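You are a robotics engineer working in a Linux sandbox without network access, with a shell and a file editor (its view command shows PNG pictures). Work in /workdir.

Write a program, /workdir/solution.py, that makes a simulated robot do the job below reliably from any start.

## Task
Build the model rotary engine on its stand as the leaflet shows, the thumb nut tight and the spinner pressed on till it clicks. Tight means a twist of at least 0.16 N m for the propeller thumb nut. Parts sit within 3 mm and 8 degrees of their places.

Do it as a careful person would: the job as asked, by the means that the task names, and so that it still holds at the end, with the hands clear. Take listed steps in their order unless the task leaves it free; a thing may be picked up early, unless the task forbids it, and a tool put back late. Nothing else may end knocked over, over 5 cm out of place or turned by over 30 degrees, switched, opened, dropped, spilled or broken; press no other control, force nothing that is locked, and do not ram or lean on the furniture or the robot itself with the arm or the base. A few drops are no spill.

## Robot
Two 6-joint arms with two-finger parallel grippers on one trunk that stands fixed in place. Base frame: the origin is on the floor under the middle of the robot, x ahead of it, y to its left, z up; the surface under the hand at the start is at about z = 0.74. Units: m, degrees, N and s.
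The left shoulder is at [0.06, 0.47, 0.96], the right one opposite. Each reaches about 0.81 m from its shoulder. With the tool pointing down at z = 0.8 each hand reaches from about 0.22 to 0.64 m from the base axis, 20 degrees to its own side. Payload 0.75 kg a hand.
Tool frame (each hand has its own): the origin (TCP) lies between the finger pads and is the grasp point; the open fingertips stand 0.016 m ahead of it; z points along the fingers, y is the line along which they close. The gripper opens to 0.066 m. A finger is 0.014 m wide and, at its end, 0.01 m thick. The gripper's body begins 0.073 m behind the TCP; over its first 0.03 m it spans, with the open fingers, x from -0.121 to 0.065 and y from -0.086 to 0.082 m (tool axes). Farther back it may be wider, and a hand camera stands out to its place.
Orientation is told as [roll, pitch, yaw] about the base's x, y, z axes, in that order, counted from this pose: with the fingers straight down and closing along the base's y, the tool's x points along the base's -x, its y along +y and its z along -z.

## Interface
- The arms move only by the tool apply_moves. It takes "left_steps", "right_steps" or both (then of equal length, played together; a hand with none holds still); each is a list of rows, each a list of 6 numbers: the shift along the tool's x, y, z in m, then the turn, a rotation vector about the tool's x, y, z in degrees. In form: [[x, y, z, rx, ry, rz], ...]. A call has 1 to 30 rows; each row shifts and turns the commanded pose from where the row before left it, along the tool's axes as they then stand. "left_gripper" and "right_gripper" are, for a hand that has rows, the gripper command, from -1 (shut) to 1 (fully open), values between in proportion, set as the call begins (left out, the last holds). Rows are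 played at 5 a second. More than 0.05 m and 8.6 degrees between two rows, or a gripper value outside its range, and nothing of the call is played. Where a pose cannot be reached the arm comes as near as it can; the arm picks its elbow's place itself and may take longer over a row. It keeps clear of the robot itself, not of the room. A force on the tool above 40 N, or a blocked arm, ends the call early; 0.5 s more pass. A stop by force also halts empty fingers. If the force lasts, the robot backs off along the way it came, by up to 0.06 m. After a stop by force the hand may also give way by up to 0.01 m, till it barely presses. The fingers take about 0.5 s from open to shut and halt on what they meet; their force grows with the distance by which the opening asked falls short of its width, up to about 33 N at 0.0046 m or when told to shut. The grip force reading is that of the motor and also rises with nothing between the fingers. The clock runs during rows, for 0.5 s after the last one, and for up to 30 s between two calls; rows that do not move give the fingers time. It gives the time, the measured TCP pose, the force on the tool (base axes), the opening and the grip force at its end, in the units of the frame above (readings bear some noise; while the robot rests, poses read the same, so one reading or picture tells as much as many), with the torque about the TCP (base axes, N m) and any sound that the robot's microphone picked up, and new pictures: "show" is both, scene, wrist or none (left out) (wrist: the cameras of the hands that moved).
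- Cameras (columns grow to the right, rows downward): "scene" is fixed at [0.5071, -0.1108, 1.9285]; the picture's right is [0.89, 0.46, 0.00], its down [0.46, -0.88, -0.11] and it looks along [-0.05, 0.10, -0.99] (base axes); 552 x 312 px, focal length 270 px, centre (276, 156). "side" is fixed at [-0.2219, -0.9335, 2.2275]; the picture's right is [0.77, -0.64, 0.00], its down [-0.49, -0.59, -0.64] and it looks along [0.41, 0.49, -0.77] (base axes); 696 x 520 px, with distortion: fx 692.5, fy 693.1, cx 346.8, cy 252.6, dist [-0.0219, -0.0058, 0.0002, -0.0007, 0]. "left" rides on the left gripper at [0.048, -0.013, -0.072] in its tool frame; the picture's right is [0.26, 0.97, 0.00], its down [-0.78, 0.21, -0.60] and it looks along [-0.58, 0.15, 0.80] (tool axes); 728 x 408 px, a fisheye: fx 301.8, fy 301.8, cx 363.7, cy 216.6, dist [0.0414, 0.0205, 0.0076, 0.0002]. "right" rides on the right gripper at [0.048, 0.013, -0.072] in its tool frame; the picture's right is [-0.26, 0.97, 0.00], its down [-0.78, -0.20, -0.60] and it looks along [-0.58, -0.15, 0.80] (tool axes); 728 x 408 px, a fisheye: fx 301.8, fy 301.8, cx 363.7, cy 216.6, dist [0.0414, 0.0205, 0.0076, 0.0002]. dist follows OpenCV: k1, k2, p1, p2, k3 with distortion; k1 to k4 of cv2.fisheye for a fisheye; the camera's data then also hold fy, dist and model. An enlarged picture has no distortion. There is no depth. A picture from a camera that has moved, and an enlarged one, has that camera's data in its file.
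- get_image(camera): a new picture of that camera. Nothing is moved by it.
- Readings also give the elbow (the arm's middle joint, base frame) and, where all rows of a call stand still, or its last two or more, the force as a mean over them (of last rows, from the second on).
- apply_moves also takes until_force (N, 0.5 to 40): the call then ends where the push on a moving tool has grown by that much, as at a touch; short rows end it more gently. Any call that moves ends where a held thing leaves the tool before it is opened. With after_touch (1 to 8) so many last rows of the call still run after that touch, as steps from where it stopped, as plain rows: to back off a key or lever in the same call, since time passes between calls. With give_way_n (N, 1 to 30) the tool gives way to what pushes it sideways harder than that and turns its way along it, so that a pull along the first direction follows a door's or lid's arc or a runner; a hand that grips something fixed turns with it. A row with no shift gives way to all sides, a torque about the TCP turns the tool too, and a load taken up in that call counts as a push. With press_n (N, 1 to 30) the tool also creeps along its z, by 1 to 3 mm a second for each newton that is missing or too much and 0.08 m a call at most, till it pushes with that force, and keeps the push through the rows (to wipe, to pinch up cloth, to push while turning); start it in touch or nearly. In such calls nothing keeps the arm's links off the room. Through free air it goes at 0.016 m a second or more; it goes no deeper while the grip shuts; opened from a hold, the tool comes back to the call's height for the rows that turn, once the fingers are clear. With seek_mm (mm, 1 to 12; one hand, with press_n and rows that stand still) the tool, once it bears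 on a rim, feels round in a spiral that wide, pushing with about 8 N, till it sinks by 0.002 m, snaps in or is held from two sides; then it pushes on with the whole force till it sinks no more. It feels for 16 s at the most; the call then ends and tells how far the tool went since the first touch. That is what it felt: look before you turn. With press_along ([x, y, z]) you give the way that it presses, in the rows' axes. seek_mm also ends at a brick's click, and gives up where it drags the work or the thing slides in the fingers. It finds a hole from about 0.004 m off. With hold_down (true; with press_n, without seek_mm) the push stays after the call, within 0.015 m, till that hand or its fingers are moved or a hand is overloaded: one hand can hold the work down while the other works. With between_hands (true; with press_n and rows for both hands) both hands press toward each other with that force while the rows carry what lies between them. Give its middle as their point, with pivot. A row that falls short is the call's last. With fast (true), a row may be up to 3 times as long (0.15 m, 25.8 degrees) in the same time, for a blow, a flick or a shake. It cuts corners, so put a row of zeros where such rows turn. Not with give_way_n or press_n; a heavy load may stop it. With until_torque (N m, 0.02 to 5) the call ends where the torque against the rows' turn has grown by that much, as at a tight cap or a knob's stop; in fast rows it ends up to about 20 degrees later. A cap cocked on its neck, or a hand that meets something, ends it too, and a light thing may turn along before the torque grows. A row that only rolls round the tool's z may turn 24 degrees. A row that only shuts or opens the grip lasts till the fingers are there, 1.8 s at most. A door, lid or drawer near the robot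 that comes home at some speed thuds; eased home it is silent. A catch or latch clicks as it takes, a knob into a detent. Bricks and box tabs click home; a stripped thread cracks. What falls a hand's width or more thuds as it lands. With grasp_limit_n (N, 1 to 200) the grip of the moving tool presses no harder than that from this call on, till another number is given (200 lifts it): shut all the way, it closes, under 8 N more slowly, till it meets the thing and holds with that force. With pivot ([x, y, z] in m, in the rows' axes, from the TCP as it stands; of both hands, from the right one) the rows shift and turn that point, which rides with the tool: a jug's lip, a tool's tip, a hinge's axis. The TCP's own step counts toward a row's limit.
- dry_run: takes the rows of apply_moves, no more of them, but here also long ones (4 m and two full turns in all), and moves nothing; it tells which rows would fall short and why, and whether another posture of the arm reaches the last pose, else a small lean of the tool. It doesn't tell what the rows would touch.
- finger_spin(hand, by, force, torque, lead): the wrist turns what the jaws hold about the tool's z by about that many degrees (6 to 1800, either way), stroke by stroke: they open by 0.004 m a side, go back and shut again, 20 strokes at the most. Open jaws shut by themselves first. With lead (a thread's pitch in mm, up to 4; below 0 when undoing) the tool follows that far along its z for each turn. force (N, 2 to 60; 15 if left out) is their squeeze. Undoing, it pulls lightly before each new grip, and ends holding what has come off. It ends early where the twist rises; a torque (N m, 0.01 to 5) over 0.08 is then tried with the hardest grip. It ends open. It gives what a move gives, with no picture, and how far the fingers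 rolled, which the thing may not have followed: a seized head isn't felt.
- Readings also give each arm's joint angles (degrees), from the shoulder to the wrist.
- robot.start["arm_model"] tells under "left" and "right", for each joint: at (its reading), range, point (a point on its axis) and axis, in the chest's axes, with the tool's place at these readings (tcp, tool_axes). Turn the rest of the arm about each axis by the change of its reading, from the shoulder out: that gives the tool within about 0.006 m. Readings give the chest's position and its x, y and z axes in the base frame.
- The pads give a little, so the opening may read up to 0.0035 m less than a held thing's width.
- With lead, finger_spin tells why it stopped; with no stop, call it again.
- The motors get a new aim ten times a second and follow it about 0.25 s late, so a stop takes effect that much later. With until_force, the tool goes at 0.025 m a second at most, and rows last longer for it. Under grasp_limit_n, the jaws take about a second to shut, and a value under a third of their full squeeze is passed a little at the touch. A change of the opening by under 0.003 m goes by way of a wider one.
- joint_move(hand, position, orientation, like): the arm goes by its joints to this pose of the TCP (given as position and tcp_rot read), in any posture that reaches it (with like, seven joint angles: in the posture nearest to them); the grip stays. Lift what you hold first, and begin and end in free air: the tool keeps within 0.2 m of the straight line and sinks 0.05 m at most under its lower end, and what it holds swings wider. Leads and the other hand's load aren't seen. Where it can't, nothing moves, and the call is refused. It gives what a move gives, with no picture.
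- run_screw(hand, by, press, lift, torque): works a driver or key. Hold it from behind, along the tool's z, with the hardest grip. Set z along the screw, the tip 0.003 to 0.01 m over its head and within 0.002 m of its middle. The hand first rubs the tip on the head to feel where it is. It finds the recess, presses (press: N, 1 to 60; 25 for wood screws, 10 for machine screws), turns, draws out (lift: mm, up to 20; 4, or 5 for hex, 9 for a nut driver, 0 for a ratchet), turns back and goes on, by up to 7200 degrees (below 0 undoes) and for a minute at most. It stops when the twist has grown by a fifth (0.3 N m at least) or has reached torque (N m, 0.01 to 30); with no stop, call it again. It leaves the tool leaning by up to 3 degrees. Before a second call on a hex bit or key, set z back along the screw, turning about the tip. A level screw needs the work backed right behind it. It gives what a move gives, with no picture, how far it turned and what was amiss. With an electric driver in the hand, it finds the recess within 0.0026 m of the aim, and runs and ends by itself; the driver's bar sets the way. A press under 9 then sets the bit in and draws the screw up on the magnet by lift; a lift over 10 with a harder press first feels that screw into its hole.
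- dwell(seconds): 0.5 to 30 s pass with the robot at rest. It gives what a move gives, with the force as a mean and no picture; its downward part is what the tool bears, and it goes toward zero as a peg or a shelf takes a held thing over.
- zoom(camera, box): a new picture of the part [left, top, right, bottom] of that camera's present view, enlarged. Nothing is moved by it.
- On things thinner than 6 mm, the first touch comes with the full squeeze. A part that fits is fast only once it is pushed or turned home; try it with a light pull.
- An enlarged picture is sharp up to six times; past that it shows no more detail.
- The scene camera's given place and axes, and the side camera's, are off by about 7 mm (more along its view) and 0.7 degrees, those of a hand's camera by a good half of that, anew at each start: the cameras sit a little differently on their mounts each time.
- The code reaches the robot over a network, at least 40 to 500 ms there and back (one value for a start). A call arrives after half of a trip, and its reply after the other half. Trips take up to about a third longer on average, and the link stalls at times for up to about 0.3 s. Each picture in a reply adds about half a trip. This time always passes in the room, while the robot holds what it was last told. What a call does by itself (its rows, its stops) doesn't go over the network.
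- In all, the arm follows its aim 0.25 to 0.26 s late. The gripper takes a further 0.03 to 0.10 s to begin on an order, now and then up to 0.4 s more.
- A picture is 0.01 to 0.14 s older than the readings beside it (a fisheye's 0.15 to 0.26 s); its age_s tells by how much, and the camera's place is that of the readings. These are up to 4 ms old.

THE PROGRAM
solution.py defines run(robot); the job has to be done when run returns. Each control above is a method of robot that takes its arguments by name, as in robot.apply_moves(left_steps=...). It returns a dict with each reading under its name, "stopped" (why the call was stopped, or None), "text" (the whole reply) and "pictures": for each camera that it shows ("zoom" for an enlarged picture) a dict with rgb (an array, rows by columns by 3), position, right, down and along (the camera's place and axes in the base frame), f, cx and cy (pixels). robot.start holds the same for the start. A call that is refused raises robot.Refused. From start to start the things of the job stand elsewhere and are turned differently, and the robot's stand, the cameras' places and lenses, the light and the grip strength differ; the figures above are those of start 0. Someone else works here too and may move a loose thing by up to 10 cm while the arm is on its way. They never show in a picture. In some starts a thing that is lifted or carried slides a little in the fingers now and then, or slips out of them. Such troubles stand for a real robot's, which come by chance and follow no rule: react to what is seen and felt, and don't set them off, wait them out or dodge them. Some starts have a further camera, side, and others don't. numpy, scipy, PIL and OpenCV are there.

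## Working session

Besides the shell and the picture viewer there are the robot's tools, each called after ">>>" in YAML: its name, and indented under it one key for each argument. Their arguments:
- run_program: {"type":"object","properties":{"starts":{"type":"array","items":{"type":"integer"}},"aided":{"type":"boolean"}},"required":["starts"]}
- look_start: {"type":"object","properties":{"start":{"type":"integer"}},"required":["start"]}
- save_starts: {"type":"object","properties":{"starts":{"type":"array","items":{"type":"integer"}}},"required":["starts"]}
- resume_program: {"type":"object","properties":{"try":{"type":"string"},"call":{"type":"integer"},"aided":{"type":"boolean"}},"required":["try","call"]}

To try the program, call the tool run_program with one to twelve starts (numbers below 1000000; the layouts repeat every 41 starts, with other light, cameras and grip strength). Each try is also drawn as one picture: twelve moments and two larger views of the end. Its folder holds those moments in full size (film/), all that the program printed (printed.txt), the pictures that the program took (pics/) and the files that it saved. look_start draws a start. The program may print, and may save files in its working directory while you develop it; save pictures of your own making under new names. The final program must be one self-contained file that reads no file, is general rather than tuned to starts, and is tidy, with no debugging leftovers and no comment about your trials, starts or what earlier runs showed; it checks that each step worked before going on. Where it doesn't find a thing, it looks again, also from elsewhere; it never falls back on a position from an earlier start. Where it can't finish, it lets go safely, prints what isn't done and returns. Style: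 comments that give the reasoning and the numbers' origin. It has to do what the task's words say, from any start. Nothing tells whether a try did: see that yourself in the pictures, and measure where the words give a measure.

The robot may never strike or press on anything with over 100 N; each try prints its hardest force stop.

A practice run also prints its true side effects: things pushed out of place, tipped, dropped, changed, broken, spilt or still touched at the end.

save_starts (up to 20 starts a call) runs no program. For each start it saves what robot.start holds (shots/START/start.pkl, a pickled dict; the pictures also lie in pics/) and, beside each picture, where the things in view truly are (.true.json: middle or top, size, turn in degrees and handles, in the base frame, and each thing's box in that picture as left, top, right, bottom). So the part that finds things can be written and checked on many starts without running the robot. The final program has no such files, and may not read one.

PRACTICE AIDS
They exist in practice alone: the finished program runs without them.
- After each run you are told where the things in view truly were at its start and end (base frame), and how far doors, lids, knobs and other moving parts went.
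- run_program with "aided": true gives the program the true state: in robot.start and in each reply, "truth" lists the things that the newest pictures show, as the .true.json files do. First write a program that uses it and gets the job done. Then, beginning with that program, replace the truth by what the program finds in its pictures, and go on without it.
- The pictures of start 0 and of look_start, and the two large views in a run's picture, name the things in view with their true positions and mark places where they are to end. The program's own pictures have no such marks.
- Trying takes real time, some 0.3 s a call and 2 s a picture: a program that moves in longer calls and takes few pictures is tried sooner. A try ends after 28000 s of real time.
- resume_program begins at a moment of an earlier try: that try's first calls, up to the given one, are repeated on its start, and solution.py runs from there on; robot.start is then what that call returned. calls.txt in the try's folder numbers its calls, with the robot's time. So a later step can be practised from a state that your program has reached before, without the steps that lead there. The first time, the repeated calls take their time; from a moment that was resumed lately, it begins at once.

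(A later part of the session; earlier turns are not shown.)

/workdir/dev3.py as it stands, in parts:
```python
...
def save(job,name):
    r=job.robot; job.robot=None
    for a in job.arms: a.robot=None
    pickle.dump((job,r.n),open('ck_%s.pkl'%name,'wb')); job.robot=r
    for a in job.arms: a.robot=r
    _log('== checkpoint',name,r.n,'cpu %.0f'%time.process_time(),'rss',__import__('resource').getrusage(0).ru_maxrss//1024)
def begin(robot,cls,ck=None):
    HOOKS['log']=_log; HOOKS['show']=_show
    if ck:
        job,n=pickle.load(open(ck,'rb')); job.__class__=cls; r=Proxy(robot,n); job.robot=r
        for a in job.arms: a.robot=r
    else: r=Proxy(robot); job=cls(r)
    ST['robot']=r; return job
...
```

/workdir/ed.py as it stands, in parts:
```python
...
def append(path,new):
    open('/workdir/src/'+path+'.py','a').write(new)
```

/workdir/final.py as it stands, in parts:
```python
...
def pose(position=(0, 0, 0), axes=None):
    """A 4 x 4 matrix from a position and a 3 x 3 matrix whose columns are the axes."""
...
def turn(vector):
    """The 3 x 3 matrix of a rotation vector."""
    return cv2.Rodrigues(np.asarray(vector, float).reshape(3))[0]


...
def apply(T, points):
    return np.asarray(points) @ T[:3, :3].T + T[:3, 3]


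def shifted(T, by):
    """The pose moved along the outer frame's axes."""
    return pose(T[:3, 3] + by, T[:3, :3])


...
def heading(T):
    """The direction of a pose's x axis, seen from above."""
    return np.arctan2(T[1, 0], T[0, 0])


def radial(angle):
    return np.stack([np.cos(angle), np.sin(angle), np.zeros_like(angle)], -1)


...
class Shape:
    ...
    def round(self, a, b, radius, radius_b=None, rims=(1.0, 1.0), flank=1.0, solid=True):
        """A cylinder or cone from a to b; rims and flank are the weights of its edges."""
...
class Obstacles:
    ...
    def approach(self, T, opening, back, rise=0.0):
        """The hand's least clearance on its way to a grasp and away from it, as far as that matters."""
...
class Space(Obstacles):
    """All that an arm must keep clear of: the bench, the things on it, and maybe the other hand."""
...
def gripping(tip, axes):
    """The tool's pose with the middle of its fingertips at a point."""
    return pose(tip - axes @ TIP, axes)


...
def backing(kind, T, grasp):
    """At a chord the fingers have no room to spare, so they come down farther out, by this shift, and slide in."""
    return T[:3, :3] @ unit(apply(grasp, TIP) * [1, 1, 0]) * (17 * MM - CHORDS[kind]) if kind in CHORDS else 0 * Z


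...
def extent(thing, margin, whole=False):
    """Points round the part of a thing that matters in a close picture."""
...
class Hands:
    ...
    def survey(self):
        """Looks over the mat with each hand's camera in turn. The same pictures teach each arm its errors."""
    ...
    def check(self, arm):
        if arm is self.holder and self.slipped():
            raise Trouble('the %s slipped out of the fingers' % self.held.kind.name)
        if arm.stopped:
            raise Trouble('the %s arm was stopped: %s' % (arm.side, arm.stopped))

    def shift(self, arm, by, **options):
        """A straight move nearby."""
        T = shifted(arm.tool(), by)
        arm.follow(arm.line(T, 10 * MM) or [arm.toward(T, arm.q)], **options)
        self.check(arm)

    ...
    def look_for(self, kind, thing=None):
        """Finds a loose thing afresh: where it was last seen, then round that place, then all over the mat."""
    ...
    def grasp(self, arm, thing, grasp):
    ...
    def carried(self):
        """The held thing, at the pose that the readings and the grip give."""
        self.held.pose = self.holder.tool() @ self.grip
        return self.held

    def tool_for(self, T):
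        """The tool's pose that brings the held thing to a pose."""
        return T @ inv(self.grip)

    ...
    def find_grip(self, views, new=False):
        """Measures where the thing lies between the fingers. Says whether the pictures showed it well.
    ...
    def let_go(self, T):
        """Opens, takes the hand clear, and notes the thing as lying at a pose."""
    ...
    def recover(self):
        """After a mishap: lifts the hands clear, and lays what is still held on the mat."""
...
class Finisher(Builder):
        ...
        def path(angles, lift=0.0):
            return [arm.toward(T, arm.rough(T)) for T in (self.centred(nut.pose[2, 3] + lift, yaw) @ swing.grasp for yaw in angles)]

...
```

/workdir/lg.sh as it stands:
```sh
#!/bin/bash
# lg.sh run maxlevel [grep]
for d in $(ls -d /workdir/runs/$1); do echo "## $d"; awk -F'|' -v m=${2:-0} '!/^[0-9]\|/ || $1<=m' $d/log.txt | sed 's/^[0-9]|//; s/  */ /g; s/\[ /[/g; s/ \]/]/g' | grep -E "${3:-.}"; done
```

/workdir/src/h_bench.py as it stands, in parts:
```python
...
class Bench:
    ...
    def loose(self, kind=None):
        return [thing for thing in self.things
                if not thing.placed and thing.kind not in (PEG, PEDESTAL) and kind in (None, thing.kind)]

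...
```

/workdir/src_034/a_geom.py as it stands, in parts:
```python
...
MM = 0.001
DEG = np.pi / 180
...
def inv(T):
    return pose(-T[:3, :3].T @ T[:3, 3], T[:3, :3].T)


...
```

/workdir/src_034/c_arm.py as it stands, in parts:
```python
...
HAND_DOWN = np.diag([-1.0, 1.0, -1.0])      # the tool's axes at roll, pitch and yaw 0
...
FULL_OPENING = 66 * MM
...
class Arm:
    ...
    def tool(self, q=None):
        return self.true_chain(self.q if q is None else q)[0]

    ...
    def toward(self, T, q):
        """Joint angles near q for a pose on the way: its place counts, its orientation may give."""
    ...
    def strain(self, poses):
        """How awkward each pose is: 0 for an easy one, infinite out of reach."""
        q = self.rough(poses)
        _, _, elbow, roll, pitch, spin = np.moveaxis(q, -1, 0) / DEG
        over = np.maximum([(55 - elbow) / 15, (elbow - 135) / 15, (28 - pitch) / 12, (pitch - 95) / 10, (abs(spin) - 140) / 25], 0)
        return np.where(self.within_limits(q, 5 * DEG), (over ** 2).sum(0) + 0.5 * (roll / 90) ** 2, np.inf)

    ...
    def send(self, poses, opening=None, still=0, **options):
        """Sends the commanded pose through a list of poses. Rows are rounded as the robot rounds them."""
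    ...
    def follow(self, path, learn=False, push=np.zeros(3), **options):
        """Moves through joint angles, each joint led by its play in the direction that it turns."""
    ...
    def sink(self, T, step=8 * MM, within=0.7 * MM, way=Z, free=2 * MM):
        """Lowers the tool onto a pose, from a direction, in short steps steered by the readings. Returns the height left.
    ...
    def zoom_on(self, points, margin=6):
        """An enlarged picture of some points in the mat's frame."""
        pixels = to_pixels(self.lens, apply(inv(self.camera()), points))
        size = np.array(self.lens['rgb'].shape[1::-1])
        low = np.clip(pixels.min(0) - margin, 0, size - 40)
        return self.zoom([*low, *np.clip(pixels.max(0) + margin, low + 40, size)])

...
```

```bash
cd /workdir && for s in 533 547 552 563; do echo "== $s"; ./lg.sh "034*$s" 0 'stroke|swing|press|STEP (thumb|spin)|TROUBLE|!!' | cut -c1-170 | awk '/STEP thumb/{f=1} f' | tail -22; done; nproc; free -g | head -2
```

```text
== 533
1920|3078 stroke 120 0.08 [0.08] op 28.8 28.8 [0.24 -0.18 0.01] [-0.49 -1.34 -3.79] h 134.17
1930|3098 stroke 120 0.17 [0.17] op 28.3 28.3 [-0.67 -0.22 0.45] [0.13 -1.05 -0.69] h 134.04
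1940|3119 stroke 120 0.14 [0.14] op 28.3 28.3 [-0.36 -0.09 0.28] [0.17 -0.71 -0.55] h 133.32
1949|3139 stroke 120 0.17 [0.17] op 28.4 28.4 [-0.53 -0.26 0.37] [0.03 -0.8 -0.26] h 133.02
1957|3155 stroke 121 0.17 [0.17] op 28.5 28.5 [-0.14 -0.54 -0.] [-0.24 -0.56 -4.98] h 132.58
1965|3172 stroke 120 0.09 [0.09] op 28.5 28.5 [0.16 -0.96 -0.36] [-0.04 -0.99 -2.63] h 132.14
1974|3192 stroke 120 0.14 [0.14] op 28.6 28.6 [-0.46 0.26 -0.81] [0.25 -0.25 -0.15] h 131.61
1982|3208 stroke 121 0.11 [0.11] op 28.7 28.7 [-0.1 -0.09 0.12] [0.12 -0.32 -0.88] h 131.27
1990|3228 stroke 120 0.14 [0.14] op 28.6 28.6 [-0.62 0.19 0.32] [-0.09 -0.76 -0.18] h 130.89
1998|3246 stroke 121 0.13 [0.13] op 28.7 28.7 [-0.22 -0. -0.19] [-0.01 -0.71 -1.07] h 130.39
2006|3263 stroke 120 0.12 [0.12] op 28.8 28.6 [-0.17 -0.53 -0.55] [-0.2 -0.92 -3.24] h 129.94
2014|3282 stroke 120 0.11 [0.11] op 28.8 28.8 [0.32 -0.15 -0.13] [-0.02 -0.75 -1.02] h 129.61
2022|3298 stroke 120 0.12 [0.12] op 28.6 28.6 [-0.96 -0.21 -0.72] [0.38 -0.17 -1.39] h 129.15
2032|3319 stroke 120 0.14 [0.14] op 28.6 28.6 [-0.09 0.15 -0.52] [-0.41 -0.87 -3.87] h 128.72
2041|3338 stroke 120 0.14 [0.14] op 28.8 28.8 [1.06 0.55 -0.62] [-0.03 0.71 -1.34] h 128.30
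2058|3362 stroke 50 0.11 [0.07, 0.09, 0.05, 0.02, 0.12, 0.09, 0.11] op 28.6 28.3 [-0.12 -0.58 0.42] [0.19 -0.36 0.08] h 127.86
2075|3387 stroke 50 0.11 [0.11, 0.11, 0.01, 0.1, 0.06, 0.09, 0.11] op 28.8 28.7 [-0.38 -0.24 -0.55] [0.38 0.17 -0.76] h 127.65
2088|3406 stroke 39 0.36 [0.19, 0.18, 0.17, 0.25, 0.36] op 28.8 28.1 [1.07 -0.2 1.45] [0.88 -0.92 0.99] h 127.63
2099|3421 stroke 15 0.47 [0.34, 0.47] op 28.8 28.5 [0.56 -0.72 -0.31] [-0.96 0.03 -0.83] h 127.49
2106|3428 STEP spinner
2174|3532 !! ['heard: snap'] 
2174|3532 press 1 [0.81 0.56 0.26 0.2 0.07 0.15]
== 547
1897|2663 stroke 120 0.11 [0.11] op 28.6 28.6 [0.92 -0.98 0.76] [0.18 0.6 -0.08] h 132.65
1907|2680 stroke 120 0.11 [0.11] op 28.8 28.8 [-0.02 -0.02 -0.4] [0.3 1.13 -3.87] h 132.26
1920|2700 stroke 120 0.12 [0.12] op 28.5 28.5 [0.27 0.78 -1.32] [0.13 -0.92 1.87] h 131.88
1934|2725 stroke 120 0.11 [0.11] op 28.8 28.8 [-0.89 0.59 -0.77] [0.3 0.18 -1.51] h 131.43
1943|2742 stroke 120 0.08 [0.08] op 28.7 28.7 [-1.06 -0.63 0.13] [0.17 0.2 -1.59] h 130.94
1951|2756 stroke 120 0.1 [0.1] op 28.8 28.6 [-0.77 -0.02 -0.43] [0.11 -0.33 -3.17] h 130.58
1965|2778 stroke 120 0.13 [0.13] op 28.9 28.9 [0.44 -1.23 0.33] [0.41 2.18 -1.58] h 130.09
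1974|2795 stroke 120 0.1 [0.1] op 28.5 28.5 [-0.85 -0.03 0.03] [0.41 1.65 -3.42] h 129.53
1983|2811 stroke 120 0.14 [0.14] op 28.4 28.4 [-0.84 -0.13 1.2] [0.2 0.28 -1.34] h 129.35
1993|2829 stroke 120 0.06 [0.06] op 28.5 28.5 [0.24 0.38 -1.16] [-0.22 0.18 -1.92] h 128.91
2003|2847 stroke 120 0.08 [0.08] op 28.9 28.9 [0.63 -0.74 0.98] [-0. 1.75 -4.91] h 128.46
2021|2870 stroke 50 0.09 [0.11, 0.08, 0.04, 0.06, 0.07, 0.11, 0.09] op 28.1 28.1 [0.53 0.58 1.11] [0.21 -0.54 1.6] h 128.07
2039|2891 stroke 50 0.02 [0.13, 0.08, 0.06, 0.06, 0.09, 0.13, 0.02] op 29.0 29.0 [-0.04 0.33 -0.91] [-0.08 0.14 -1.1] h 127.81
2056|2913 stroke 49 0.1 [0.06, 0.09, 0.05, 0.04, 0.07, 0.1, 0.1] op 28.2 28.2 [-0.36 -0.14 -0.55] [-0.3 0.18 -0.43] h 127.64
2072|2933 stroke 50 0.07 [0.14, 0.06, 0.03, 0.03, 0.05, 0.06, 0.07] op 28.5 28.6 [-0.02 0.19 1.11] [0.3 -0.15 0.51] h 127.55
2088|2953 stroke 50 0.14 [0.12, 0.07, 0.04, 0.06, 0.19, 0.2, 0.14] op 28.7 28.5 [0.24 0.49 -0.66] [-0.03 0.18 -0.97] h 127.34
2099|2966 !! [] stopped in row 3 (left hand): the torque grew by the amount asked; the commanded pose is now the measured one
2099|2966 stroke 4 inf [-0.17] op 28.3 28.3 [0.27 0.45 -0.5] [-0.14 0.62 -0.73] h 127.28
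2112|2979 stroke 7 0.38 [0.38] op 28.2 28.2 [0.14 1.17 0.5] [0.34 -0.2 0.28] h 127.18
2119|2985 STEP spinner
2181|3070 !! ['heard: snap'] 
2181|3070 press 1 [-0.29 0.13 0.02 0.21 0.18 0.14]
== 552
1826|2714 stroke 145 0.06 [0.06] op 29.6 28.8 [0.92 0.38 0.99] [-0.05 0.42 -2.44] h 134.84
1836|2733 stroke 145 0.06 [0.06] op 28.5 28.4 [-0.57 0.79 0.96] [0.07 -0.49 1.09] h 134.26
1847|2754 stroke 145 0.03 [0.03] op 29.4 29.4 [-0.51 -0.03 -1.36] [-0.19 -0.48 -1.25] h 133.68
1858|2777 stroke 144 0.05 [0.05] op 29.5 29.5 [-0.08 0.35 1.5] [0.28 0.3 -1.14] h 133.10
1866|2795 stroke 145 0.05 [0.05] op 29.4 29.2 [-0.54 0.17 0.46] [-0.23 -0.65 0.38] h 133.00
1876|2816 stroke 145 0.04 [0.04] op 29.1 28.4 [-0.22 -0.69 1.2] [0.19 -0.26 1.19] h 132.14
1885|2837 stroke 145 0.08 [0.08] op 29.2 28.8 [0.19 -0.27 0.91] [-0.19 -0.47 -0.43] h 131.63
1894|2855 stroke 145 0.09 [0.09] op 29.3 29.3 [-0.51 0.83 0.95] [-0.02 -0.72 0.11] h 131.10
1903|2874 stroke 145 0.02 [0.02] op 29.7 29.7 [-0.42 0.65 0.41] [0.11 -0.01 -0.09] h 130.86
1911|2891 stroke 145 0.05 [0.05] op 29.3 28.5 [-0.55 0. 1.14] [0. -0.3 -0.62] h 130.31
1919|2908 stroke 144 0.07 [0.07] op 28.9 28.4 [0.43 -0.35 1.35] [0.23 -0.16 1.33] h 129.80
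1927|2925 stroke 145 0.07 [0.07] op 29.2 29.0 [-0.9 0.05 0.69] [0.15 -0.25 0.83] h 129.37
1935|2943 stroke 145 0.09 [0.09] op 29.4 29.4 [-0.42 -0.08 1.01] [0.16 -0.21 0.34] h 128.78
1943|2960 stroke 145 0.06 [0.06] op 29.5 29.5 [0.97 0.06 1.46] [0.23 -0.52 0.67] h 128.31
1960|2984 stroke 49 0.07 [0.05, 0.05, 0.0, 0.06, 0.02, 0.08, 0.07] op 28.7 28.7 [0. 0.01 0.52] [-0.09 0.12 0.19] h 127.83
1980|3010 stroke 50 0.07 [0.08, 0.0, 0.04, 0.04, 0.06, 0.06, 0.07] op 28.2 28.1 [-0.75 0.68 0.98] [-0.16 1.39 -1.] h 127.61
1994|3030 stroke 47 0.33 [0.06, 0.06, 0.07, 0.18, 0.25, 0.33] op 28.5 28.5 [0.18 -0.11 -0.01] [0.49 -0.07 -0.34] h 127.59
2007|3046 stroke 14 0.28 [0.14, 0.28] op 28.8 28.2 [-0.78 -0.32 -0.72] [0.12 -0.41 0.08] h 127.35
2013|3053 STEP spinner
2082|3159 press 1 [0.33 -0.58 1.4 -0.26 0.39 0.34]
2083|3161 !! ['heard: snap'] 
2083|3161 press 2 [0.83 -0.79 0.28 -0.25 0.3 0.35]
== 563
2229|3473 swing right [0.57 0. -0.82] [105. -15.]
2244|3512 stroke 120 0.12 [0.12] op 28.6 28.6 [0.01 -0.43 0.5] [-1.74 0.86 -1.51] h 135.45
2257|3534 stroke 120 0.13 [0.13] op 28.6 28.6 [0.01 -0.03 -1.18] [-0.45 0.33 0.5] h 134.45
2268|3555 stroke 121 0.07 [0.07] op 28.9 28.9 [-0.65 -0.41 -0.18] [0.27 -0.41 -4.23] h 134.26
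2279|3576 stroke 120 0.09 [0.09] op 28.8 28.8 [-0.74 -0.87 -1.27] [0.45 -0.42 -1.96] h 133.96
2291|3600 stroke 121 0.08 [0.08] op 28.6 28.6 [-0.08 0.81 0.28] [0.88 -0.08 -0.19] h 133.59
2303|3622 stroke 120 0.13 [0.13] op 28.7 28.7 [-0.09 -0.58 -0.4] [-0.24 0.13 -0.62] h 133.10
2315|3645 stroke 120 0.11 [0.11] op 28.7 28.7 [0.98 -0.07 -1.09] [0.58 -0.27 -0.7] h 132.77
2325|3665 stroke 120 0.13 [0.13] op 28.6 28.6 [0.12 -0.33 -0.57] [0.01 -0.1 -1.91] h 132.46
2335|3687 stroke 120 0.12 [0.12] op 28.4 28.4 [-0.11 -0.12 -0.19] [0.39 0.08 -1.57] h 131.88
2348|3709 stroke 120 0.12 [0.12] op 28.6 28.6 [-0.01 0.47 -1.19] [0.19 -0.27 -6.41] h 131.51
2365|3738 stroke 120 0.12 [0.12] op 28.6 28.6 [-0.43 0.54 0.78] [1.25 -0.32 0.35] h 131.03
2374|3757 stroke 121 0.07 [0.07] op 28.5 28.5 [-0.64 -0.39 -0.95] [-0.55 -0.08 -2.65] h 130.67
2384|3777 stroke 120 0.1 [0.1] op 28.7 28.7 [-0.27 0.88 -1.37] [1.25 -0.19 -2.05] h 130.26
2392|3795 stroke 120 0.16 [0.16] op 28.8 28.8 [-0.74 -0.7 1.31] [0.26 -0.11 -0.05] h 129.91
2411|3827 stroke 120 0.08 [0.08] op 28.6 28.6 [-0.06 -0.99 -0.53] [0.46 0.25 1.74] h 129.45
2423|3848 stroke 120 0.11 [0.11] op 28.7 28.7 [-0.34 -0.56 -0.63] [-0.28 0.36 -3.6] h 129.04
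2435|3870 stroke 120 0.09 [0.09] op 28.9 28.9 [-0.95 -0.45 0.21] [0.2 0.06 -2.75] h 128.59
2451|3894 stroke 50 0.1 [0.11, 0.07, 0.03, 0.03, 0.03, 0.09, 0.1] op 28.6 28.3 [1.06 0.07 0.28] [0.3 -0.01 -0.59] h 128.20
2467|3918 stroke 50 0.08 [0.12, 0.06, 0.03, 0.06, 0.08, 0.11, 0.08] op 29.1 29.1 [-0.4 -0.54 -0.62] [-0.3 0.08 -0.46] h 127.99
 angle, twist = self.stroke(nut, swing, firm, 200, TIGHT, most)
 File "/workdir/src/l_top.py", line 80, in stroke
2
               total        used        free      shared  buff/cache   available
Mem:               3           0           3           0           0           3
```

```bash
cd /workdir && cat > x3.py <<'EOF'
import sys; sys.path.insert(0,'/workdir')
from dev3 import *
import dev3, i_plan
dev3.LIMIT[0]=21*60
@guarded
def run(robot):
    job=begin(robot,Finisher); L=dev3._log
    job.survey(); save(job,'survey')
    cover=job.look_for(COVER,job.bench.loose(COVER)[0])
    seed=int(abs(robot.start['left_position'][0])*1e4)
    confs=[(30,2,200,0),(30,2,8,0),(15,2,200,0),(30,7,200,0),(30,2,200,1),(30,-1,200,0),(22,2,200,0),(30,2,14,0),(40,2,200,0),(0,2,200,0)]
    confs=confs[seed%5:]+confs[:seed%5]
    for pitch,chord,force,flip in confs*2:
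        try:
            CHORDS[COVER]=chord*MM; p=pitch*DEG; opts=[]
            for arm in job.arms:
                sp=Space(job.bench,arm,[cover])
                for yaw in NINTHS+np.pi:
                    R=turn(Z*yaw)@turn(-Y*p)@HAND_DOWN@turn(Z*flip*np.pi)
                    g=gripping((-chord*MM-TIP_WIDTH/2*np.cos(p))*radial(yaw)+Z*(1.5*MM+TIP_WIDTH/2*np.sin(p)),R)
                    c=float(arm.strain(cover.pose@g))
                    if c<10 and sp.approach(cover.pose@g,FULL_OPENING,backing(COVER,cover.pose,g))>0.5*MM: opts.append((c,len(opts),arm,g))
            if not opts: L('RES',pitch,chord,force,flip,'none'); continue
            _,_,arm,g=min(opts)
            arm.send([],still=1,grasp_limit_n=force)
            job.grasp(arm,cover,g); o=[arm.opening]; sq=arm.squeeze
            def tip():
                job.find_grip([arm.zoom_on(extent(job.carried(),12*MM))],True)
                t=apply(inv(job.grip),TIP)/MM; return '(%.1f z%.1f t%.0f)'%(np.hypot(*t[:2]),t[2],job.carried().tilt/DEG)
            arm.send([],still=4); o.append(arm.opening)
            try:
                job.shift(arm,12*MM*Z,still=2); o.append(arm.opening); a=tip()
                arm.send([],still=25); o.append(arm.opening); job.check(arm)
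                T=arm.tool(); arm.follow([arm.toward(shifted(T,Z*z*MM),arm.q) for z in (25,25,0,0,25,25,0,0)],still=2); o.append(arm.opening); job.check(arm)
                L('RES',pitch,chord,force,flip,'%.0fN'%sq,np.round(np.array(o)/MM,1),a,'ok')
                T=job.carried().pose; T=pose(T[:3,3]*[1,1,0],turn(Z*heading(T)))
                arm.sink(job.tool_for(T),5*MM,0.3*MM); job.let_go(T)
            except Trouble as t:
                L('RES',pitch,chord,force,flip,'%.0fN'%sq,np.round(np.array(o+[arm.opening])/MM,1),'SLIP'); raise
        except Trouble as t:
            L('RES',pitch,chord,force,flip,'trouble',t)
            job.recover(); cover=job.look_for(COVER,cover)
EOF
cp x3.py solution.py; grep -n "def send" -A32 src/c_arm.py | head -60; grep -n "def sink" -A28 src/c_arm.py
```

```text
250:    def send(self, poses, opening=None, still=0, **options):
251-        """Sends the commanded pose through a list of poses. Rows are rounded as the robot rounds them."""
252-        rows = []
253-        for T in poses:
254-            step = inv(self.command) @ T
255-            shift, roll = np.round(step[:3, 3], 4), np.round(turn_of(step) / DEG, 2)
256-            rows.append([*shift.tolist(), *roll.tolist()])
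257-            self.command = self.command @ pose(shift, turn(roll * DEG))
258-        rows += [[0.0] * 6] * max(still, not rows)
259-        if opening is not None:
260-            options[self.side + '_gripper'] = float(np.clip(2 * opening / FULL_OPENING - 1, -1, 1))
261-        for first in range(0, len(rows), 30):
262-            self._heard(self.robot.apply_moves(**{self.side + '_steps': rows[first:first + 30]}, **options))
263-            if self.stopped:
264-                break
265-
266-    def play(self, aims, **options):
267-        """Sends the arm through a list of joint aims, in rows within the allowed size."""
268-        poses = [self.command]
269-        for aim in aims:
270-            count = 1
271-            while True:
272-                more = [self.chain(self.aim + (aim - self.aim) * (i + 1) / count)[0] for i in range(count)]
273-                steps = np.array([gap(a, b) for a, b in zip(poses[-1:] + more, more)])
274-                size = max(norm(steps[:, :3]).max() / 0.049, norm(steps[:, 3:]).max() / (8.5 * DEG))
275-                if size <= 1:
276-                    break
277-                count = int(np.ceil(count * size))
278-            poses += more
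279-            self.aim = aim.copy()
280-        self.send(poses[1:], **options)
281-
282-    def _note_play(self, way):
349:    def sink(self, T, step=8 * MM, within=0.7 * MM, way=Z, free=2 * MM):
350-        """Lowers the tool onto a pose, from a direction, in short steps steered by the readings. Returns the height left.
351-
352-        More than free above the pose a stall is put down to the joints' friction, and the steps go on adding up,
353-        to about 10 N at most. Lower down it is taken for a touch, and each step asks only for itself.
354-        """
355-        stalls, owed, slack = 0, 0.0, self.slack
356-        while owed < self.give(10 * Z)[2]:
357-            miss = gap(self.tool(), T)[:3]
358-            touched = stalls * (miss[2] > -free)
359-            if miss[2] > -within or touched > 1 or stalls > 4 or stalls and self.stopped:
360-                break
361-            down, height = min(max(-0.8 * miss[2], 1 * MM), 2.5 * MM if stalls else step), self.tool()[2, 3]
362-            aside = miss + way / way[2] * max(-miss[2] - down, 0)
363-            self.creep(np.r_[aside[:2] * (not touched), -down - 2 * MM * touched], learn=not touched)
364-            owed += down + 2 * MM * touched - (height - self.tool()[2, 3])
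365-            stalls = stalls + 1 if height - self.tool()[2, 3] < 0.25 * down or self.stopped else 0
366-            slack = slack if stalls else self.slack
367-            log('   sink', gap(T, self.tool()) / U, self.stopped or '', self.slack[1:3] / DEG, level=2)  #dev
368-        self.slack = slack      # what a touch has held back is no friction
369-        return self.tool()[2, 3] - T[2, 3]
370-
371-    def stir(self, aloft, poses, free):
372-        """Lowers the tool while it goes to and fro through some poses, with a push that grows slowly from nothing.
373-
374-        As long as it is more than free above them, it heads for the pose aloft instead.
375-        """
376-        done = 0
377-        for _ in range(len(poses) + 6):
```

>>> run_program:
  starts: [540,554,563,503,514,496]

```text
start 540: the program ran to its end; ended at 771 s after 591 calls; force stops 0; side effects: none; picture: runs/035_start540/film.png
truly, at the start (base frame, m): mounting ring middle [0.62, 0.222, 0.755], turned -90.0 degrees; intake pipe ring middle [0.588, 0.405, 0.757], turned 35.0 degrees; crankcase middle [0.585, -0.149, 0.759], turned -90.0 degrees; finned cylinder middle [0.434, 0.479, 0.754], turned 7.0 degrees; finned cylinder middle [0.341, 0.437, 0.763], turned -103.0 degrees; finned cylinder middle [0.35, 0.255, 0.763], turned 34.0 degrees; finned cylinder middle [0.38, 0.414, 0.763], turned -90.0 degrees; finned cylinder middle [0.522, 0.168, 0.763], turned 154.0 degrees; finned cylinder middle [0.351, 0.156, 0.763], turned -56.0 degrees; finned cylinder middle [0.297, 0.403, 0.763], turned 97.0 degrees; finned cylinder middle [0.51, 0.258, 0.763], turned 8.0 degrees; finned cylinder middle [0.381, 0.024, 0.763], turned 79.0 degrees; crankcase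 cover middle [0.444, -0.138, 0.754], turned -81.0 degrees; push rod ring middle [0.636, -0.325, 0.756], turned 170.0 degrees; propeller boss middle [0.42, -0.25, 0.754], turned -90.0 degrees; wooden propeller middle [0.31, -0.046, 0.756], turned 88.0 degrees
truly, at the end (base frame, m): mounting ring middle [0.62, 0.222, 0.755], turned -90.0 degrees; intake pipe ring middle [0.588, 0.405, 0.757], turned 35.0 degrees; crankcase middle [0.585, -0.149, 0.759], turned -90.0 degrees; finned cylinder middle [0.434, 0.479, 0.754], turned 7.0 degrees; finned cylinder middle [0.341, 0.437, 0.763], turned -103.0 degrees; finned cylinder middle [0.35, 0.255, 0.763], turned 34.0 degrees; finned cylinder middle [0.38, 0.414, 0.763], turned -90.0 degrees; finned cylinder middle [0.522, 0.169, 0.763], turned 154.0 degrees; finned cylinder middle [0.351, 0.157, 0.763], turned -56.0 degrees; finned cylinder middle [0.297, 0.403, 0.763], turned 97.0 degrees; finned cylinder middle [0.51, 0.258, 0.763], turned 8.0 degrees; finned cylinder middle [0.381, 0.024, 0.763], turned 79.0 degrees; crankcase cover middle [0.333, -0.149, 0.754], turned -58.0 degrees; push rod ring middle [0.636, -0.325, 0.756], turned 170.0 degrees; wooden propeller middle [0.304, -0.044, 0.756], turned 79.0 degrees; hub washer middle [0.42, -0.33, 0.76], turned -90.0 degrees
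ide + '_steps': rows[first:first + 30]}, **options))
                ~~~~~~~~~~~~~~~~~~~~~~^^^^^^^^^^^^^^^^^^^^^^^^^^^^^^^^^^^^^^^^^^^^^^^^^^^^^^^^^^^^^
  File "/workdir/dev3.py", line 16, in g
    if time.time()-T0>LIMIT[0]: raise TimeUp()
                                ^^^^^^^^^^^^^^
dev3.TimeUp

start 554: the program ran to its end; ended at 292 s after 161 calls; force stops 0; side effects: rotary cover is still touched; picture: runs/035_start554/film.png
truly, at the start (base frame, m): mounting ring middle [0.614, 0.08, 0.755], turned 172.0 degrees; intake pipe ring middle [0.567, 0.429, 0.757], turned 105.0 degrees; crankcase middle [0.543, -0.165, 0.759], turned -167.0 degrees; finned cylinder middle [0.298, 0.24, 0.763], turned -68.0 degrees; finned cylinder middle [0.434, 0.286, 0.763], turned -3.0 degrees; finned cylinder middle [0.424, 0.161, 0.763], turned 55.0 degrees; finned cylinder middle [0.3, 0.391, 0.763], turned -25.0 degrees; finned cylinder middle [0.36, 0.176, 0.763], turned -174.0 degrees; finned cylinder middle [0.393, 0.477, 0.753], turned -180.0 degrees; finned cylinder middle [0.57, 0.163, 0.763], turned -28.0 degrees; finned cylinder middle [0.489, 0.155, 0.763], turned 150.0 degrees; finned cylinder middle [0.572, 0.232, 0.763], turned -60.0 degrees; crankcase cover middle [0.435, -0.174, 0.754], turned -69.0 degrees; push rod ring middle [0.628, -0.328, 0.756], turned -84.0 degrees; propeller boss middle [0.332, -0.379, 0.754], turned -17.0 degrees; wooden propeller middle [0.404, -0.218, 0.758], turned -68.0 degrees
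truly, at the end (base frame, m): mounting ring middle [0.614, 0.08, 0.755], turned 172.0 degrees; intake pipe ring middle [0.566, 0.429, 0.757], turned 105.0 degrees; crankcase middle [0.543, -0.165, 0.759], turned -167.0 degrees; finned cylinder middle [0.297, 0.24, 0.763], turned -68.0 degrees; finned cylinder middle [0.434, 0.286, 0.763], turned -3.0 degrees; finned cylinder middle [0.424, 0.161, 0.763], turned 55.0 degrees; finned cylinder middle [0.3, 0.392, 0.763], turned -25.0 degrees; finned cylinder middle [0.36, 0.176, 0.763], turned -174.0 degrees; finned cylinder middle [0.393, 0.477, 0.753], turned -180.0 degrees; finned cylinder middle [0.57, 0.163, 0.763], turned -28.0 degrees; finned cylinder middle [0.488, 0.155, 0.763], turned 150.0 degrees; finned cylinder middle [0.572, 0.232, 0.763], turned -60.0 degrees; crankcase cover middle [0.566, -0.343, 0.926], turned 150.0 degrees; push rod ring middle [0.628, -0.328, 0.756], turned -84.0 degrees; propeller boss middle [0.332, -0.379, 0.754], turned -17.0 degrees; wooden propeller middle [0.398, -0.22, 0.757], turned -60.0 degrees
n.py", line 42, in run
    job.recover(); cover=job.look_for(COVER,cover)
                         ~~~~~~~~~~~~^^^^^^^^^^^^^
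  File "/workdir/src/j_hands.py", line 251, in look_for
    raise Trouble('the %s is nowhere to be seen' % kind.name)
c_arm.Trouble: the crankcase cover is nowhere to be seen

start 563: the program ran to its end; ended at 868 s after 555 calls; force stops 0; side effects: none; picture: runs/035_start563/film.png
truly, at the start (base frame, m): mounting ring middle [0.588, 0.116, 0.755], turned 23.0 degrees; intake pipe ring middle [0.558, 0.298, 0.757], turned -90.0 degrees; crankcase middle [0.59, -0.146, 0.759], turned -7.0 degrees; finned cylinder middle [0.482, 0.186, 0.763], turned -5.0 degrees; finned cylinder middle [0.506, 0.419, 0.754], turned -3.0 degrees; finned cylinder middle [0.37, 0.173, 0.763], turned 41.0 degrees; finned cylinder middle [0.388, 0.393, 0.763], turned 21.0 degrees; finned cylinder middle [0.328, 0.262, 0.763], turned 41.0 degrees; finned cylinder middle [0.291, 0.431, 0.758], turned -71.0 degrees; finned cylinder middle [0.469, 0.086, 0.763], turned 117.0 degrees; finned cylinder middle [0.37, 0.442, 0.754], turned -179.0 degrees; finned cylinder middle [0.417, -0.054, 0.763], turned 91.0 degrees; crankcase cover middle [0.442, -0.161, 0.754], turned -134.0 degrees; push rod ring middle [0.538, -0.315, 0.756], turned -2.0 degrees; propeller boss middle [0.332, -0.393, 0.754], turned 145.0 degrees; wooden propeller middle [0.342, -0.025, 0.765], turned -90.0 degrees
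truly, at the end (base frame, m): mounting ring middle [0.588, 0.116, 0.755], turned 23.0 degrees; intake pipe ring middle [0.558, 0.298, 0.757], turned -90.0 degrees; crankcase middle [0.59, -0.146, 0.759], turned -7.0 degrees; finned cylinder middle [0.482, 0.186, 0.763], turned -5.0 degrees; finned cylinder middle [0.506, 0.419, 0.754], turned -3.0 degrees; finned cylinder middle [0.37, 0.173, 0.763], turned 41.0 degrees; finned cylinder middle [0.388, 0.393, 0.763], turned 21.0 degrees; finned cylinder middle [0.328, 0.262, 0.763], turned 41.0 degrees; finned cylinder middle [0.29, 0.432, 0.758], turned -71.0 degrees; finned cylinder middle [0.469, 0.086, 0.763], turned 117.0 degrees; finned cylinder middle [0.37, 0.442, 0.754], turned -179.0 degrees; finned cylinder middle [0.417, -0.054, 0.763], turned 91.0 degrees; crankcase cover middle [0.398, -0.21, 0.754], turned -71.0 degrees; push rod ring middle [0.538, -0.315, 0.756], turned -2.0 degrees; propeller boss middle [0.332, -0.393, 0.754], turned 145.0 degrees; wooden propeller middle [0.342, -0.025, 0.765], turned -90.0 degrees
ide + '_steps': rows[first:first + 30]}, **options))
                ~~~~~~~~~~~~~~~~~~~~~~^^^^^^^^^^^^^^^^^^^^^^^^^^^^^^^^^^^^^^^^^^^^^^^^^^^^^^^^^^^^^
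  File "/workdir/dev3.py", line 16, in g
    if time.time()-T0>LIMIT[0]: raise TimeUp()
                                ^^^^^^^^^^^^^^
dev3.TimeUp

start 503: the program ran to its end; ended at 478 s after 335 calls; force stops 0; side effects: none; picture: runs/035_start503/film.png
truly, at the start (base frame, m): mounting ring middle [0.395, 0.38, 0.755], turned -170.0 degrees; intake pipe ring middle [0.645, 0.518, 0.757], turned 50.0 degrees; crankcase middle [0.536, -0.031, 0.759], turned 28.0 degrees; finned cylinder middle [0.487, 0.513, 0.763], turned -131.0 degrees; finned cylinder middle [0.426, 0.458, 0.763], turned 57.0 degrees; finned cylinder middle [0.377, 0.54, 0.763], turned 96.0 degrees; finned cylinder middle [0.46, 0.64, 0.749], turned -159.0 degrees; finned cylinder middle [0.266, 0.46, 0.75], turned 91.0 degrees; finned cylinder middle [0.354, 0.46, 0.763], turned -78.0 degrees; finned cylinder middle [0.334, 0.637, 0.754], turned 149.0 degrees; finned cylinder middle [0.388, 0.276, 0.763], turned -123.0 degrees; finned cylinder middle [0.299, 0.147, 0.763], turned 81.0 degrees; crankcase cover middle [0.334, -0.204, 0.754], turned 101.0 degrees; push rod ring middle [0.555, -0.199, 0.756], turned -91.0 degrees; propeller boss middle [0.368, -0.037, 0.754], turned 51.0 degrees; wooden propeller middle [0.38, 0.093, 0.756], turned 101.0 degrees
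truly, at the end (base frame, m): mounting ring middle [0.395, 0.38, 0.755], turned -170.0 degrees; intake pipe ring middle [0.645, 0.518, 0.757], turned 50.0 degrees; crankcase middle [0.536, -0.03, 0.759], turned 28.0 degrees; finned cylinder middle [0.487, 0.513, 0.763], turned -131.0 degrees; finned cylinder middle [0.426, 0.458, 0.763], turned 57.0 degrees; finned cylinder middle [0.377, 0.54, 0.763], turned 96.0 degrees; finned cylinder middle [0.46, 0.64, 0.749], turned -159.0 degrees; finned cylinder middle [0.266, 0.46, 0.75], turned 91.0 degrees; finned cylinder middle [0.354, 0.46, 0.763], turned -78.0 degrees; finned cylinder middle [0.334, 0.637, 0.754], turned 149.0 degrees; finned cylinder middle [0.388, 0.276, 0.763], turned -123.0 degrees; finned cylinder middle [0.299, 0.147, 0.763], turned 81.0 degrees; push rod ring middle [0.555, -0.199, 0.756], turned -91.0 degrees; propeller boss middle [0.368, -0.037, 0.754], turned 51.0 degrees; wooden propeller middle [0.38, 0.093, 0.756], turned 101.0 degrees; hub washer middle [0.42, -0.18, 0.76], turned -90.0 degrees
n.py", line 42, in run
    job.recover(); cover=job.look_for(COVER,cover)
                         ~~~~~~~~~~~~^^^^^^^^^^^^^
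  File "/workdir/src/j_hands.py", line 251, in look_for
    raise Trouble('the %s is nowhere to be seen' % kind.name)
c_arm.Trouble: the crankcase cover is nowhere to be seen

start 514: the program ran to its end; ended at 627 s after 409 calls; force stops 0; side effects: rotary cover is still touched; picture: runs/035_start514/film.png
truly, at the start (base frame, m): mounting ring middle [0.572, 0.105, 0.755], turned 171.0 degrees; intake pipe ring middle [0.697, 0.334, 0.757], turned -26.0 degrees; crankcase middle [0.635, -0.199, 0.759], turned -90.0 degrees; finned cylinder middle [0.545, 0.398, 0.763], turned -7.0 degrees; finned cylinder middle [0.367, 0.398, 0.763], turned 105.0 degrees; finned cylinder middle [0.376, 0.299, 0.763], turned -176.0 degrees; finned cylinder middle [0.443, 0.416, 0.76], turned -105.0 degrees; finned cylinder middle [0.566, 0.179, 0.763], turned -26.0 degrees; finned cylinder middle [0.51, 0.232, 0.763], turned -6.0 degrees; finned cylinder middle [0.497, 0.333, 0.763], turned 104.0 degrees; finned cylinder middle [0.672, 0.133, 0.763], turned 79.0 degrees; finned cylinder middle [0.344, 0.087, 0.763], turned -94.0 degrees; crankcase cover middle [0.535, -0.204, 0.754], turned -90.0 degrees; push rod ring middle [0.683, -0.352, 0.756], turned 80.0 degrees; propeller boss middle [0.452, -0.147, 0.754], turned -16.0 degrees; wooden propeller middle [0.417, -0.025, 0.76], turned -99.0 degrees
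truly, at the end (base frame, m): mounting ring middle [0.572, 0.105, 0.755], turned 171.0 degrees; intake pipe ring middle [0.697, 0.334, 0.757], turned -26.0 degrees; crankcase middle [0.635, -0.199, 0.759], turned -90.0 degrees; finned cylinder middle [0.545, 0.398, 0.763], turned -7.0 degrees; finned cylinder middle [0.367, 0.398, 0.763], turned 105.0 degrees; finned cylinder middle [0.376, 0.299, 0.763], turned -176.0 degrees; finned cylinder middle [0.443, 0.417, 0.76], turned -105.0 degrees; finned cylinder middle [0.566, 0.179, 0.763], turned -26.0 degrees; finned cylinder middle [0.51, 0.232, 0.763], turned -6.0 degrees; finned cylinder middle [0.497, 0.333, 0.763], turned 104.0 degrees; finned cylinder middle [0.672, 0.133, 0.763], turned 79.0 degrees; finned cylinder middle [0.344, 0.087, 0.763], turned -94.0 degrees; crankcase cover middle [0.6, -0.394, 0.925], turned -126.0 degrees; push rod ring middle [0.683, -0.352, 0.756], turned 80.0 degrees; propeller boss middle [0.447, -0.147, 0.754], turned -22.0 degrees; wooden propeller middle [0.417, -0.025, 0.76], turned -99.0 degrees
n.py", line 42, in run
    job.recover(); cover=job.look_for(COVER,cover)
                         ~~~~~~~~~~~~^^^^^^^^^^^^^
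  File "/workdir/src/j_hands.py", line 251, in look_for
    raise Trouble('the %s is nowhere to be seen' % kind.name)
c_arm.Trouble: the crankcase cover is nowhere to be seen

start 496: the program ran to its end; ended at 480 s after 342 calls; force stops 0; side effects: none; picture: runs/035_start496/film.png
truly, at the start (base frame, m): mounting ring middle [0.439, 0.454, 0.755], turned 132.0 degrees; intake pipe ring middle [0.653, 0.446, 0.757], turned 103.0 degrees; crankcase middle [0.585, -0.049, 0.759], turned -90.0 degrees; finned cylinder middle [0.382, 0.383, 0.763], turned -175.0 degrees; finned cylinder middle [0.326, 0.264, 0.763], turned -177.0 degrees; finned cylinder middle [0.373, 0.11, 0.763], turned 93.0 degrees; finned cylinder middle [0.44, 0.582, 0.754], turned 1.0 degrees; finned cylinder middle [0.46, 0.242, 0.763], turned -69.0 degrees; finned cylinder middle [0.308, 0.376, 0.763], turned -144.0 degrees; finned cylinder middle [0.333, 0.527, 0.763], turned -99.0 degrees; finned cylinder middle [0.454, 0.341, 0.763], turned 18.0 degrees; finned cylinder middle [0.511, 0.572, 0.76], turned 95.0 degrees; crankcase cover middle [0.485, -0.054, 0.754], turned -90.0 degrees; push rod ring middle [0.582, -0.292, 0.756], turned -122.0 degrees; propeller boss middle [0.333, -0.171, 0.754], turned 87.0 degrees; wooden propeller middle [0.394, -0.091, 0.756], turned -89.0 degrees
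truly, at the end (base frame, m): mounting ring middle [0.439, 0.454, 0.755], turned 132.0 degrees; intake pipe ring middle [0.653, 0.446, 0.757], turned 103.0 degrees; crankcase middle [0.586, -0.049, 0.759], turned -94.0 degrees; finned cylinder middle [0.382, 0.383, 0.763], turned -175.0 degrees; finned cylinder middle [0.326, 0.264, 0.763], turned -177.0 degrees; finned cylinder middle [0.373, 0.11, 0.763], turned 93.0 degrees; finned cylinder middle [0.44, 0.582, 0.754], turned 1.0 degrees; finned cylinder middle [0.46, 0.242, 0.763], turned -69.0 degrees; finned cylinder middle [0.308, 0.376, 0.763], turned -144.0 degrees; finned cylinder middle [0.333, 0.527, 0.763], turned -99.0 degrees; finned cylinder middle [0.454, 0.341, 0.763], turned 18.0 degrees; finned cylinder middle [0.511, 0.572, 0.76], turned 95.0 degrees; crankcase cover middle [0.577, 0.001, 0.766], turned -100.0 degrees; push rod ring middle [0.582, -0.292, 0.756], turned -122.0 degrees; propeller boss middle [0.333, -0.171, 0.754], turned 87.0 degrees; wooden propeller middle [0.394, -0.091, 0.756], turned -89.0 degrees
```

```bash
cd /workdir; for s in 540 554 563 503 514 496; do echo "== $s"; ./lg.sh "035*$s" 1 'RES|!!' | cut -c1-170 ; done
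```

```text
== 540
## /workdir/runs/035_start540
81|144 RES 30 2 200 1 23N [62.5 62.5 62.5 62.5 62.5] (6.4 z4.8 t1) ok
112|184 RES 30 -1 200 0 23N [62.9 62.9 62.9 62.9 62.9] (11.4 z2.2 t2) ok
139|215 RES 22 2 200 0 23N [64.3 64.3 64.3 64.3 64.3] (7.5 z1.7 t1) ok
171|250 RES 30 2 14 0 14N [65.1 65.1 65.1 65.1 65.1] (5.9 z1.9 t0) ok
201|290 RES 40 2 200 0 trouble the crankcase cover slipped out of the fingers
241|346 RES 0 2 200 0 22N [64.9 64.9 64.9 64.9 64.9] (7.9 z-0.2 t0) ok
273|390 RES 30 2 200 0 23N [60.7 60.7 60.7 60.7 60.7] (17.3 z1.8 t1) ok
298|413 !! [] stopped in row 4 (right hand): the held thing left the tool; the commanded pose is now the measured one
298|413 RES 30 2 8 0 7N [64.6 64.6 48.9] SLIP
298|413 RES 30 2 8 0 trouble the crankcase cover slipped out of the fingers
337|461 RES 15 2 200 0 23N [64.5 64.5 64.5 64.5 64.5] (8.0 z0.9 t0) ok
366|498 RES 30 7 200 0 22N [61.2 61.2 60.7 60.7 60.7] (17.5 z2.2 t1) ok
399|539 RES 30 2 200 1 23N [62.6 62.6 62.6 62.6 62.6] (6.6 z5.2 t0) ok
427|576 RES 30 -1 200 0 22N [61.4 61.4 61.3 61.3 61.3] (16.7 z1.6 t2) ok
454|608 RES 22 2 200 0 24N [64.5 64.5 64.5 64.5 64.5] (7.4 z1.6 t1) ok
477|637 !! [] stopped in row 4 (right hand): the held thing left the tool; the commanded pose is now the measured one
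477|637 RES 30 2 14 0 13N [62. 61.8 38.6] SLIP
477|637 RES 30 2 14 0 trouble the crankcase cover slipped out of the fingers
510|673 RES 40 2 200 0 trouble the crankcase cover slipped out of the fingers
550|724 RES 0 2 200 0 22N [64.5 64.5 64.5 64.5 64.5] (8.6 z-0.1 t0) ok
582|762 RES 30 2 200 0 23N [63.4 63.4 63.3 63.3 63.3] (10.8 z2.1 t1) ok
== 554
## /workdir/runs/035_start554
78|150 RES 30 2 8 0 6N [64.8 64.8 64.8 64.8 64.8] (7.5 z1.8 t0) ok
97|175 RES 15 2 200 0 trouble the crankcase cover has been moved
== 563
## /workdir/runs/035_start563
82|166 RES 15 2 200 0 26N [63.7 63.7 63.7 63.7 63.7] (8.8 z0.8 t0) ok
113|213 RES 30 7 200 0 26N [62.3 62.3 62.3 62.3 62.3] (12.5 z2.1 t0) ok
151|267 RES 30 2 200 1 26N [61.8 61.8 61.8 61.8 61.8] (8.8 z5.0 t0) ok
182|314 RES 30 -1 200 0 26N [62.3 62.3 62.3 62.3 62.3] (13.4 z2.0 t1) ok
210|355 RES 22 2 200 0 24N [64.4 64.4 64.4 64.4 64.4] (6.8 z1.7 t1) ok
234|385 !! [] stopped in row 4 (right hand): the held thing left the tool; the commanded pose is now the measured one
234|385 RES 30 2 14 0 12N [62.4 61.9 42.2] SLIP
234|385 RES 30 2 14 0 trouble the crankcase cover slipped out of the fingers
267|431 RES 40 2 200 0 trouble the crankcase cover slipped out of the fingers
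306|491 RES 0 2 200 0 26N [65.1 65.1 65.1 65.1 65.1] (7.5 z-0.1 t0) ok
332|530 RES 30 2 200 0 26N [63.5 63.5 63.2 63.2 63.2] (9.4 z1.9 t1) ok
357|562 !! [] stopped in row 4 (right hand): the held thing left the tool; the commanded pose is now the measured one
357|562 RES 30 2 8 0 6N [63.5 63.2 51.4] SLIP
357|562 RES 30 2 8 0 trouble the crankcase cover slipped out of the fingers
397|619 !! [] stopped in row 4 (right hand): the held thing left the tool; the commanded pose is now the measured one
397|619 RES 15 2 200 0 26N [64.2 64.2 0.] SLIP
397|619 RES 15 2 200 0 trouble the crankcase cover slipped out of the fingers
434|677 RES 30 7 200 0 26N [62.9 62.9 62.9 62.9 62.9] (11.2 z2.1 t1) ok
466|725 RES 30 2 200 1 26N [61.9 61.9 61.6 61.6 61.6] (7.8 z5.1 t1) ok
493|769 RES 30 -1 200 0 26N [64.1 64.1 64.1 64.1 64.1] (8.4 z1.9 t1) ok
520|815 RES 22 2 200 0 26N [64.7 64.7 64.7 64.7 64.7] (7.4 z1.9 t1) ok
549|855 !! [] stopped in row 6 (right hand): the held thing left the tool; the commanded pose is now the measured one
549|855 RES 30 2 14 0 12N [64.9 64.9 64.9 64.9 44.9 44.9] SLIP
549|855 RES 30 2 14 0 trouble the crankcase cover slipped out of the fingers
== 503
## /workdir/runs/035_start503
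70|130 !! [] stopped in row 4 (right hand): the held thing left the tool; the commanded pose is now the measured one
70|130 RES 30 2 8 0 6N [64. 64. 52.7] SLIP
70|130 RES 30 2 8 0 trouble the right arm was stopped: stopped in row 4 (right hand): the held thing left the tool; the commanded pose is now the measured one
107|178 RES 15 2 200 0 24N [64.5 64.5 64.5 64.5 64.5] (7.6 z1.2 t0) ok
134|212 RES 30 7 200 0 24N [61.2 61.2 61.2 61.2 61.2] (16.3 z1.9 t1) ok
168|254 RES 30 2 200 1 24N [62.3 62.3 62.3 62.2 62.2] (7.0 z5.0 t1) ok
195|292 RES 30 -1 200 0 23N [60.8 60.8 60.8 60.8 60.8] (17.6 z1.9 t1) ok
226|334 RES 22 2 200 0 24N [64.7 64.7 64.7 64.7 64.7] (7.0 z2.0 t0) ok
242|349 RES 30 2 14 0 trouble the fingers do not get down beside the crankcase cover
272|384 !! ['heard: thud'] 
272|384 RES 40 2 200 0 trouble the crankcase cover slipped out of the fingers
== 514
## /workdir/runs/035_start514
76|147 RES 15 2 200 0 23N [64.6 64.6 64.5 64.5 64.5] (7.6 z0.9 t0) ok
104|185 RES 30 7 200 0 23N [63.1 63.1 62.9 62.9 62.9] (11.3 z1.8 t1) ok
119|204 RES 30 2 200 1 trouble the crankcase cover has been moved
158|253 !! [] stopped in row 4 (right hand): the held thing left the tool; the commanded pose is now the measured one
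158|253 RES 30 -1 200 0 21N [64.1 64.1 0.1] SLIP
158|253 RES 30 -1 200 0 trouble the crankcase cover slipped out of the fingers
198|308 RES 22 2 200 0 23N [64.8 64.8 64.8 64.8 63.2] (6.4 z1.8 t1) ok
212|326 RES 30 2 14 0 trouble the crankcase cover has been moved
244|366 !! [] stopped in row 4 (right hand): the held thing left the tool; the commanded pose is now the measured one
244|366 RES 40 2 200 0 23N [59.4 59.4 0.] SLIP
244|366 RES 40 2 200 0 trouble the crankcase cover slipped out of the fingers
287|426 RES 0 2 200 0 22N [64.7 64.7 64.7 64.7 64.7] (8.1 z-0.0 t1) ok
311|459 RES 30 2 200 0 24N [64.2 64.2 64.2 64.2 64.1] (7.8 z2.0 t0) ok
337|493 RES 30 2 8 0 7N [65.1 65.1 65.1 65.1 65.1] (6.5 z1.8 t1) ok
349|507 RES 15 2 200 0 trouble the crankcase cover has been moved
== 496
## /workdir/runs/035_start496
75|142 RES 15 2 200 0 24N [64.7 64.7 64.8 64.8 64.8] (7.2 z1.3 t1) ok
101|184 RES 30 7 200 0 24N [62.3 62.3 61.9 61.9 61.9] (14.2 z2.0 t1) ok
130|223 RES 30 2 200 1 24N [63. 63. 63. 63. 63.] (4.7 z4.8 t0) ok
157|253 !! [] stopped in row 1 (left hand): the held thing left the tool; the commanded pose is now the measured one
160|262 RES 30 -1 200 0 23N [64.9 64.9 63.7 0. 0.] SLIP
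160|262 RES 30 -1 200 0 trouble the crankcase cover slipped out of the fingers
200|317 RES 22 2 200 0 23N [64.9 64.9 64.9 64.9 64.9] (6.0 z1.0 t1) ok
210|326 RES 30 2 14 0 trouble the crankcase cover has been moved
240|360 RES 40 2 200 0 trouble the crankcase cover slipped out of the fingers
255|378 RES 0 2 200 0 none
277|407 !! [] stopped in row 7 (right hand): the held thing left the tool; the commanded pose is now the measured one
277|407 RES 30 2 200 0 23N [64.5 64.5 64.5 64.5 0.1 0.1] SLIP
277|407 RES 30 2 200 0 trouble the crankcase cover slipped out of the fingers
327|464 !! [] stopped in row 4 (right hand): the held thing left the tool; the commanded pose is now the measured one
327|464 RES 30 2 8 0 7N [62.1 62.1 50.6] SLIP
327|464 RES 30 2 8 0 trouble the crankcase cover slipped out of the fingers
342|480 RES 15 2 200 0 none
342|480 RES 30 7 200 0 none
342|480 RES 30 2 200 1 none
342|480 RES 30 -1 200 0 none
342|480 RES 22 2 200 0 none
342|480 RES 30 2 14 0 none
342|480 RES 40 2 200 0 none
342|480 RES 0 2 200 0 none
342|480 RES 30 2 200 0 none
342|480 RES 30 2 8 0 none
```

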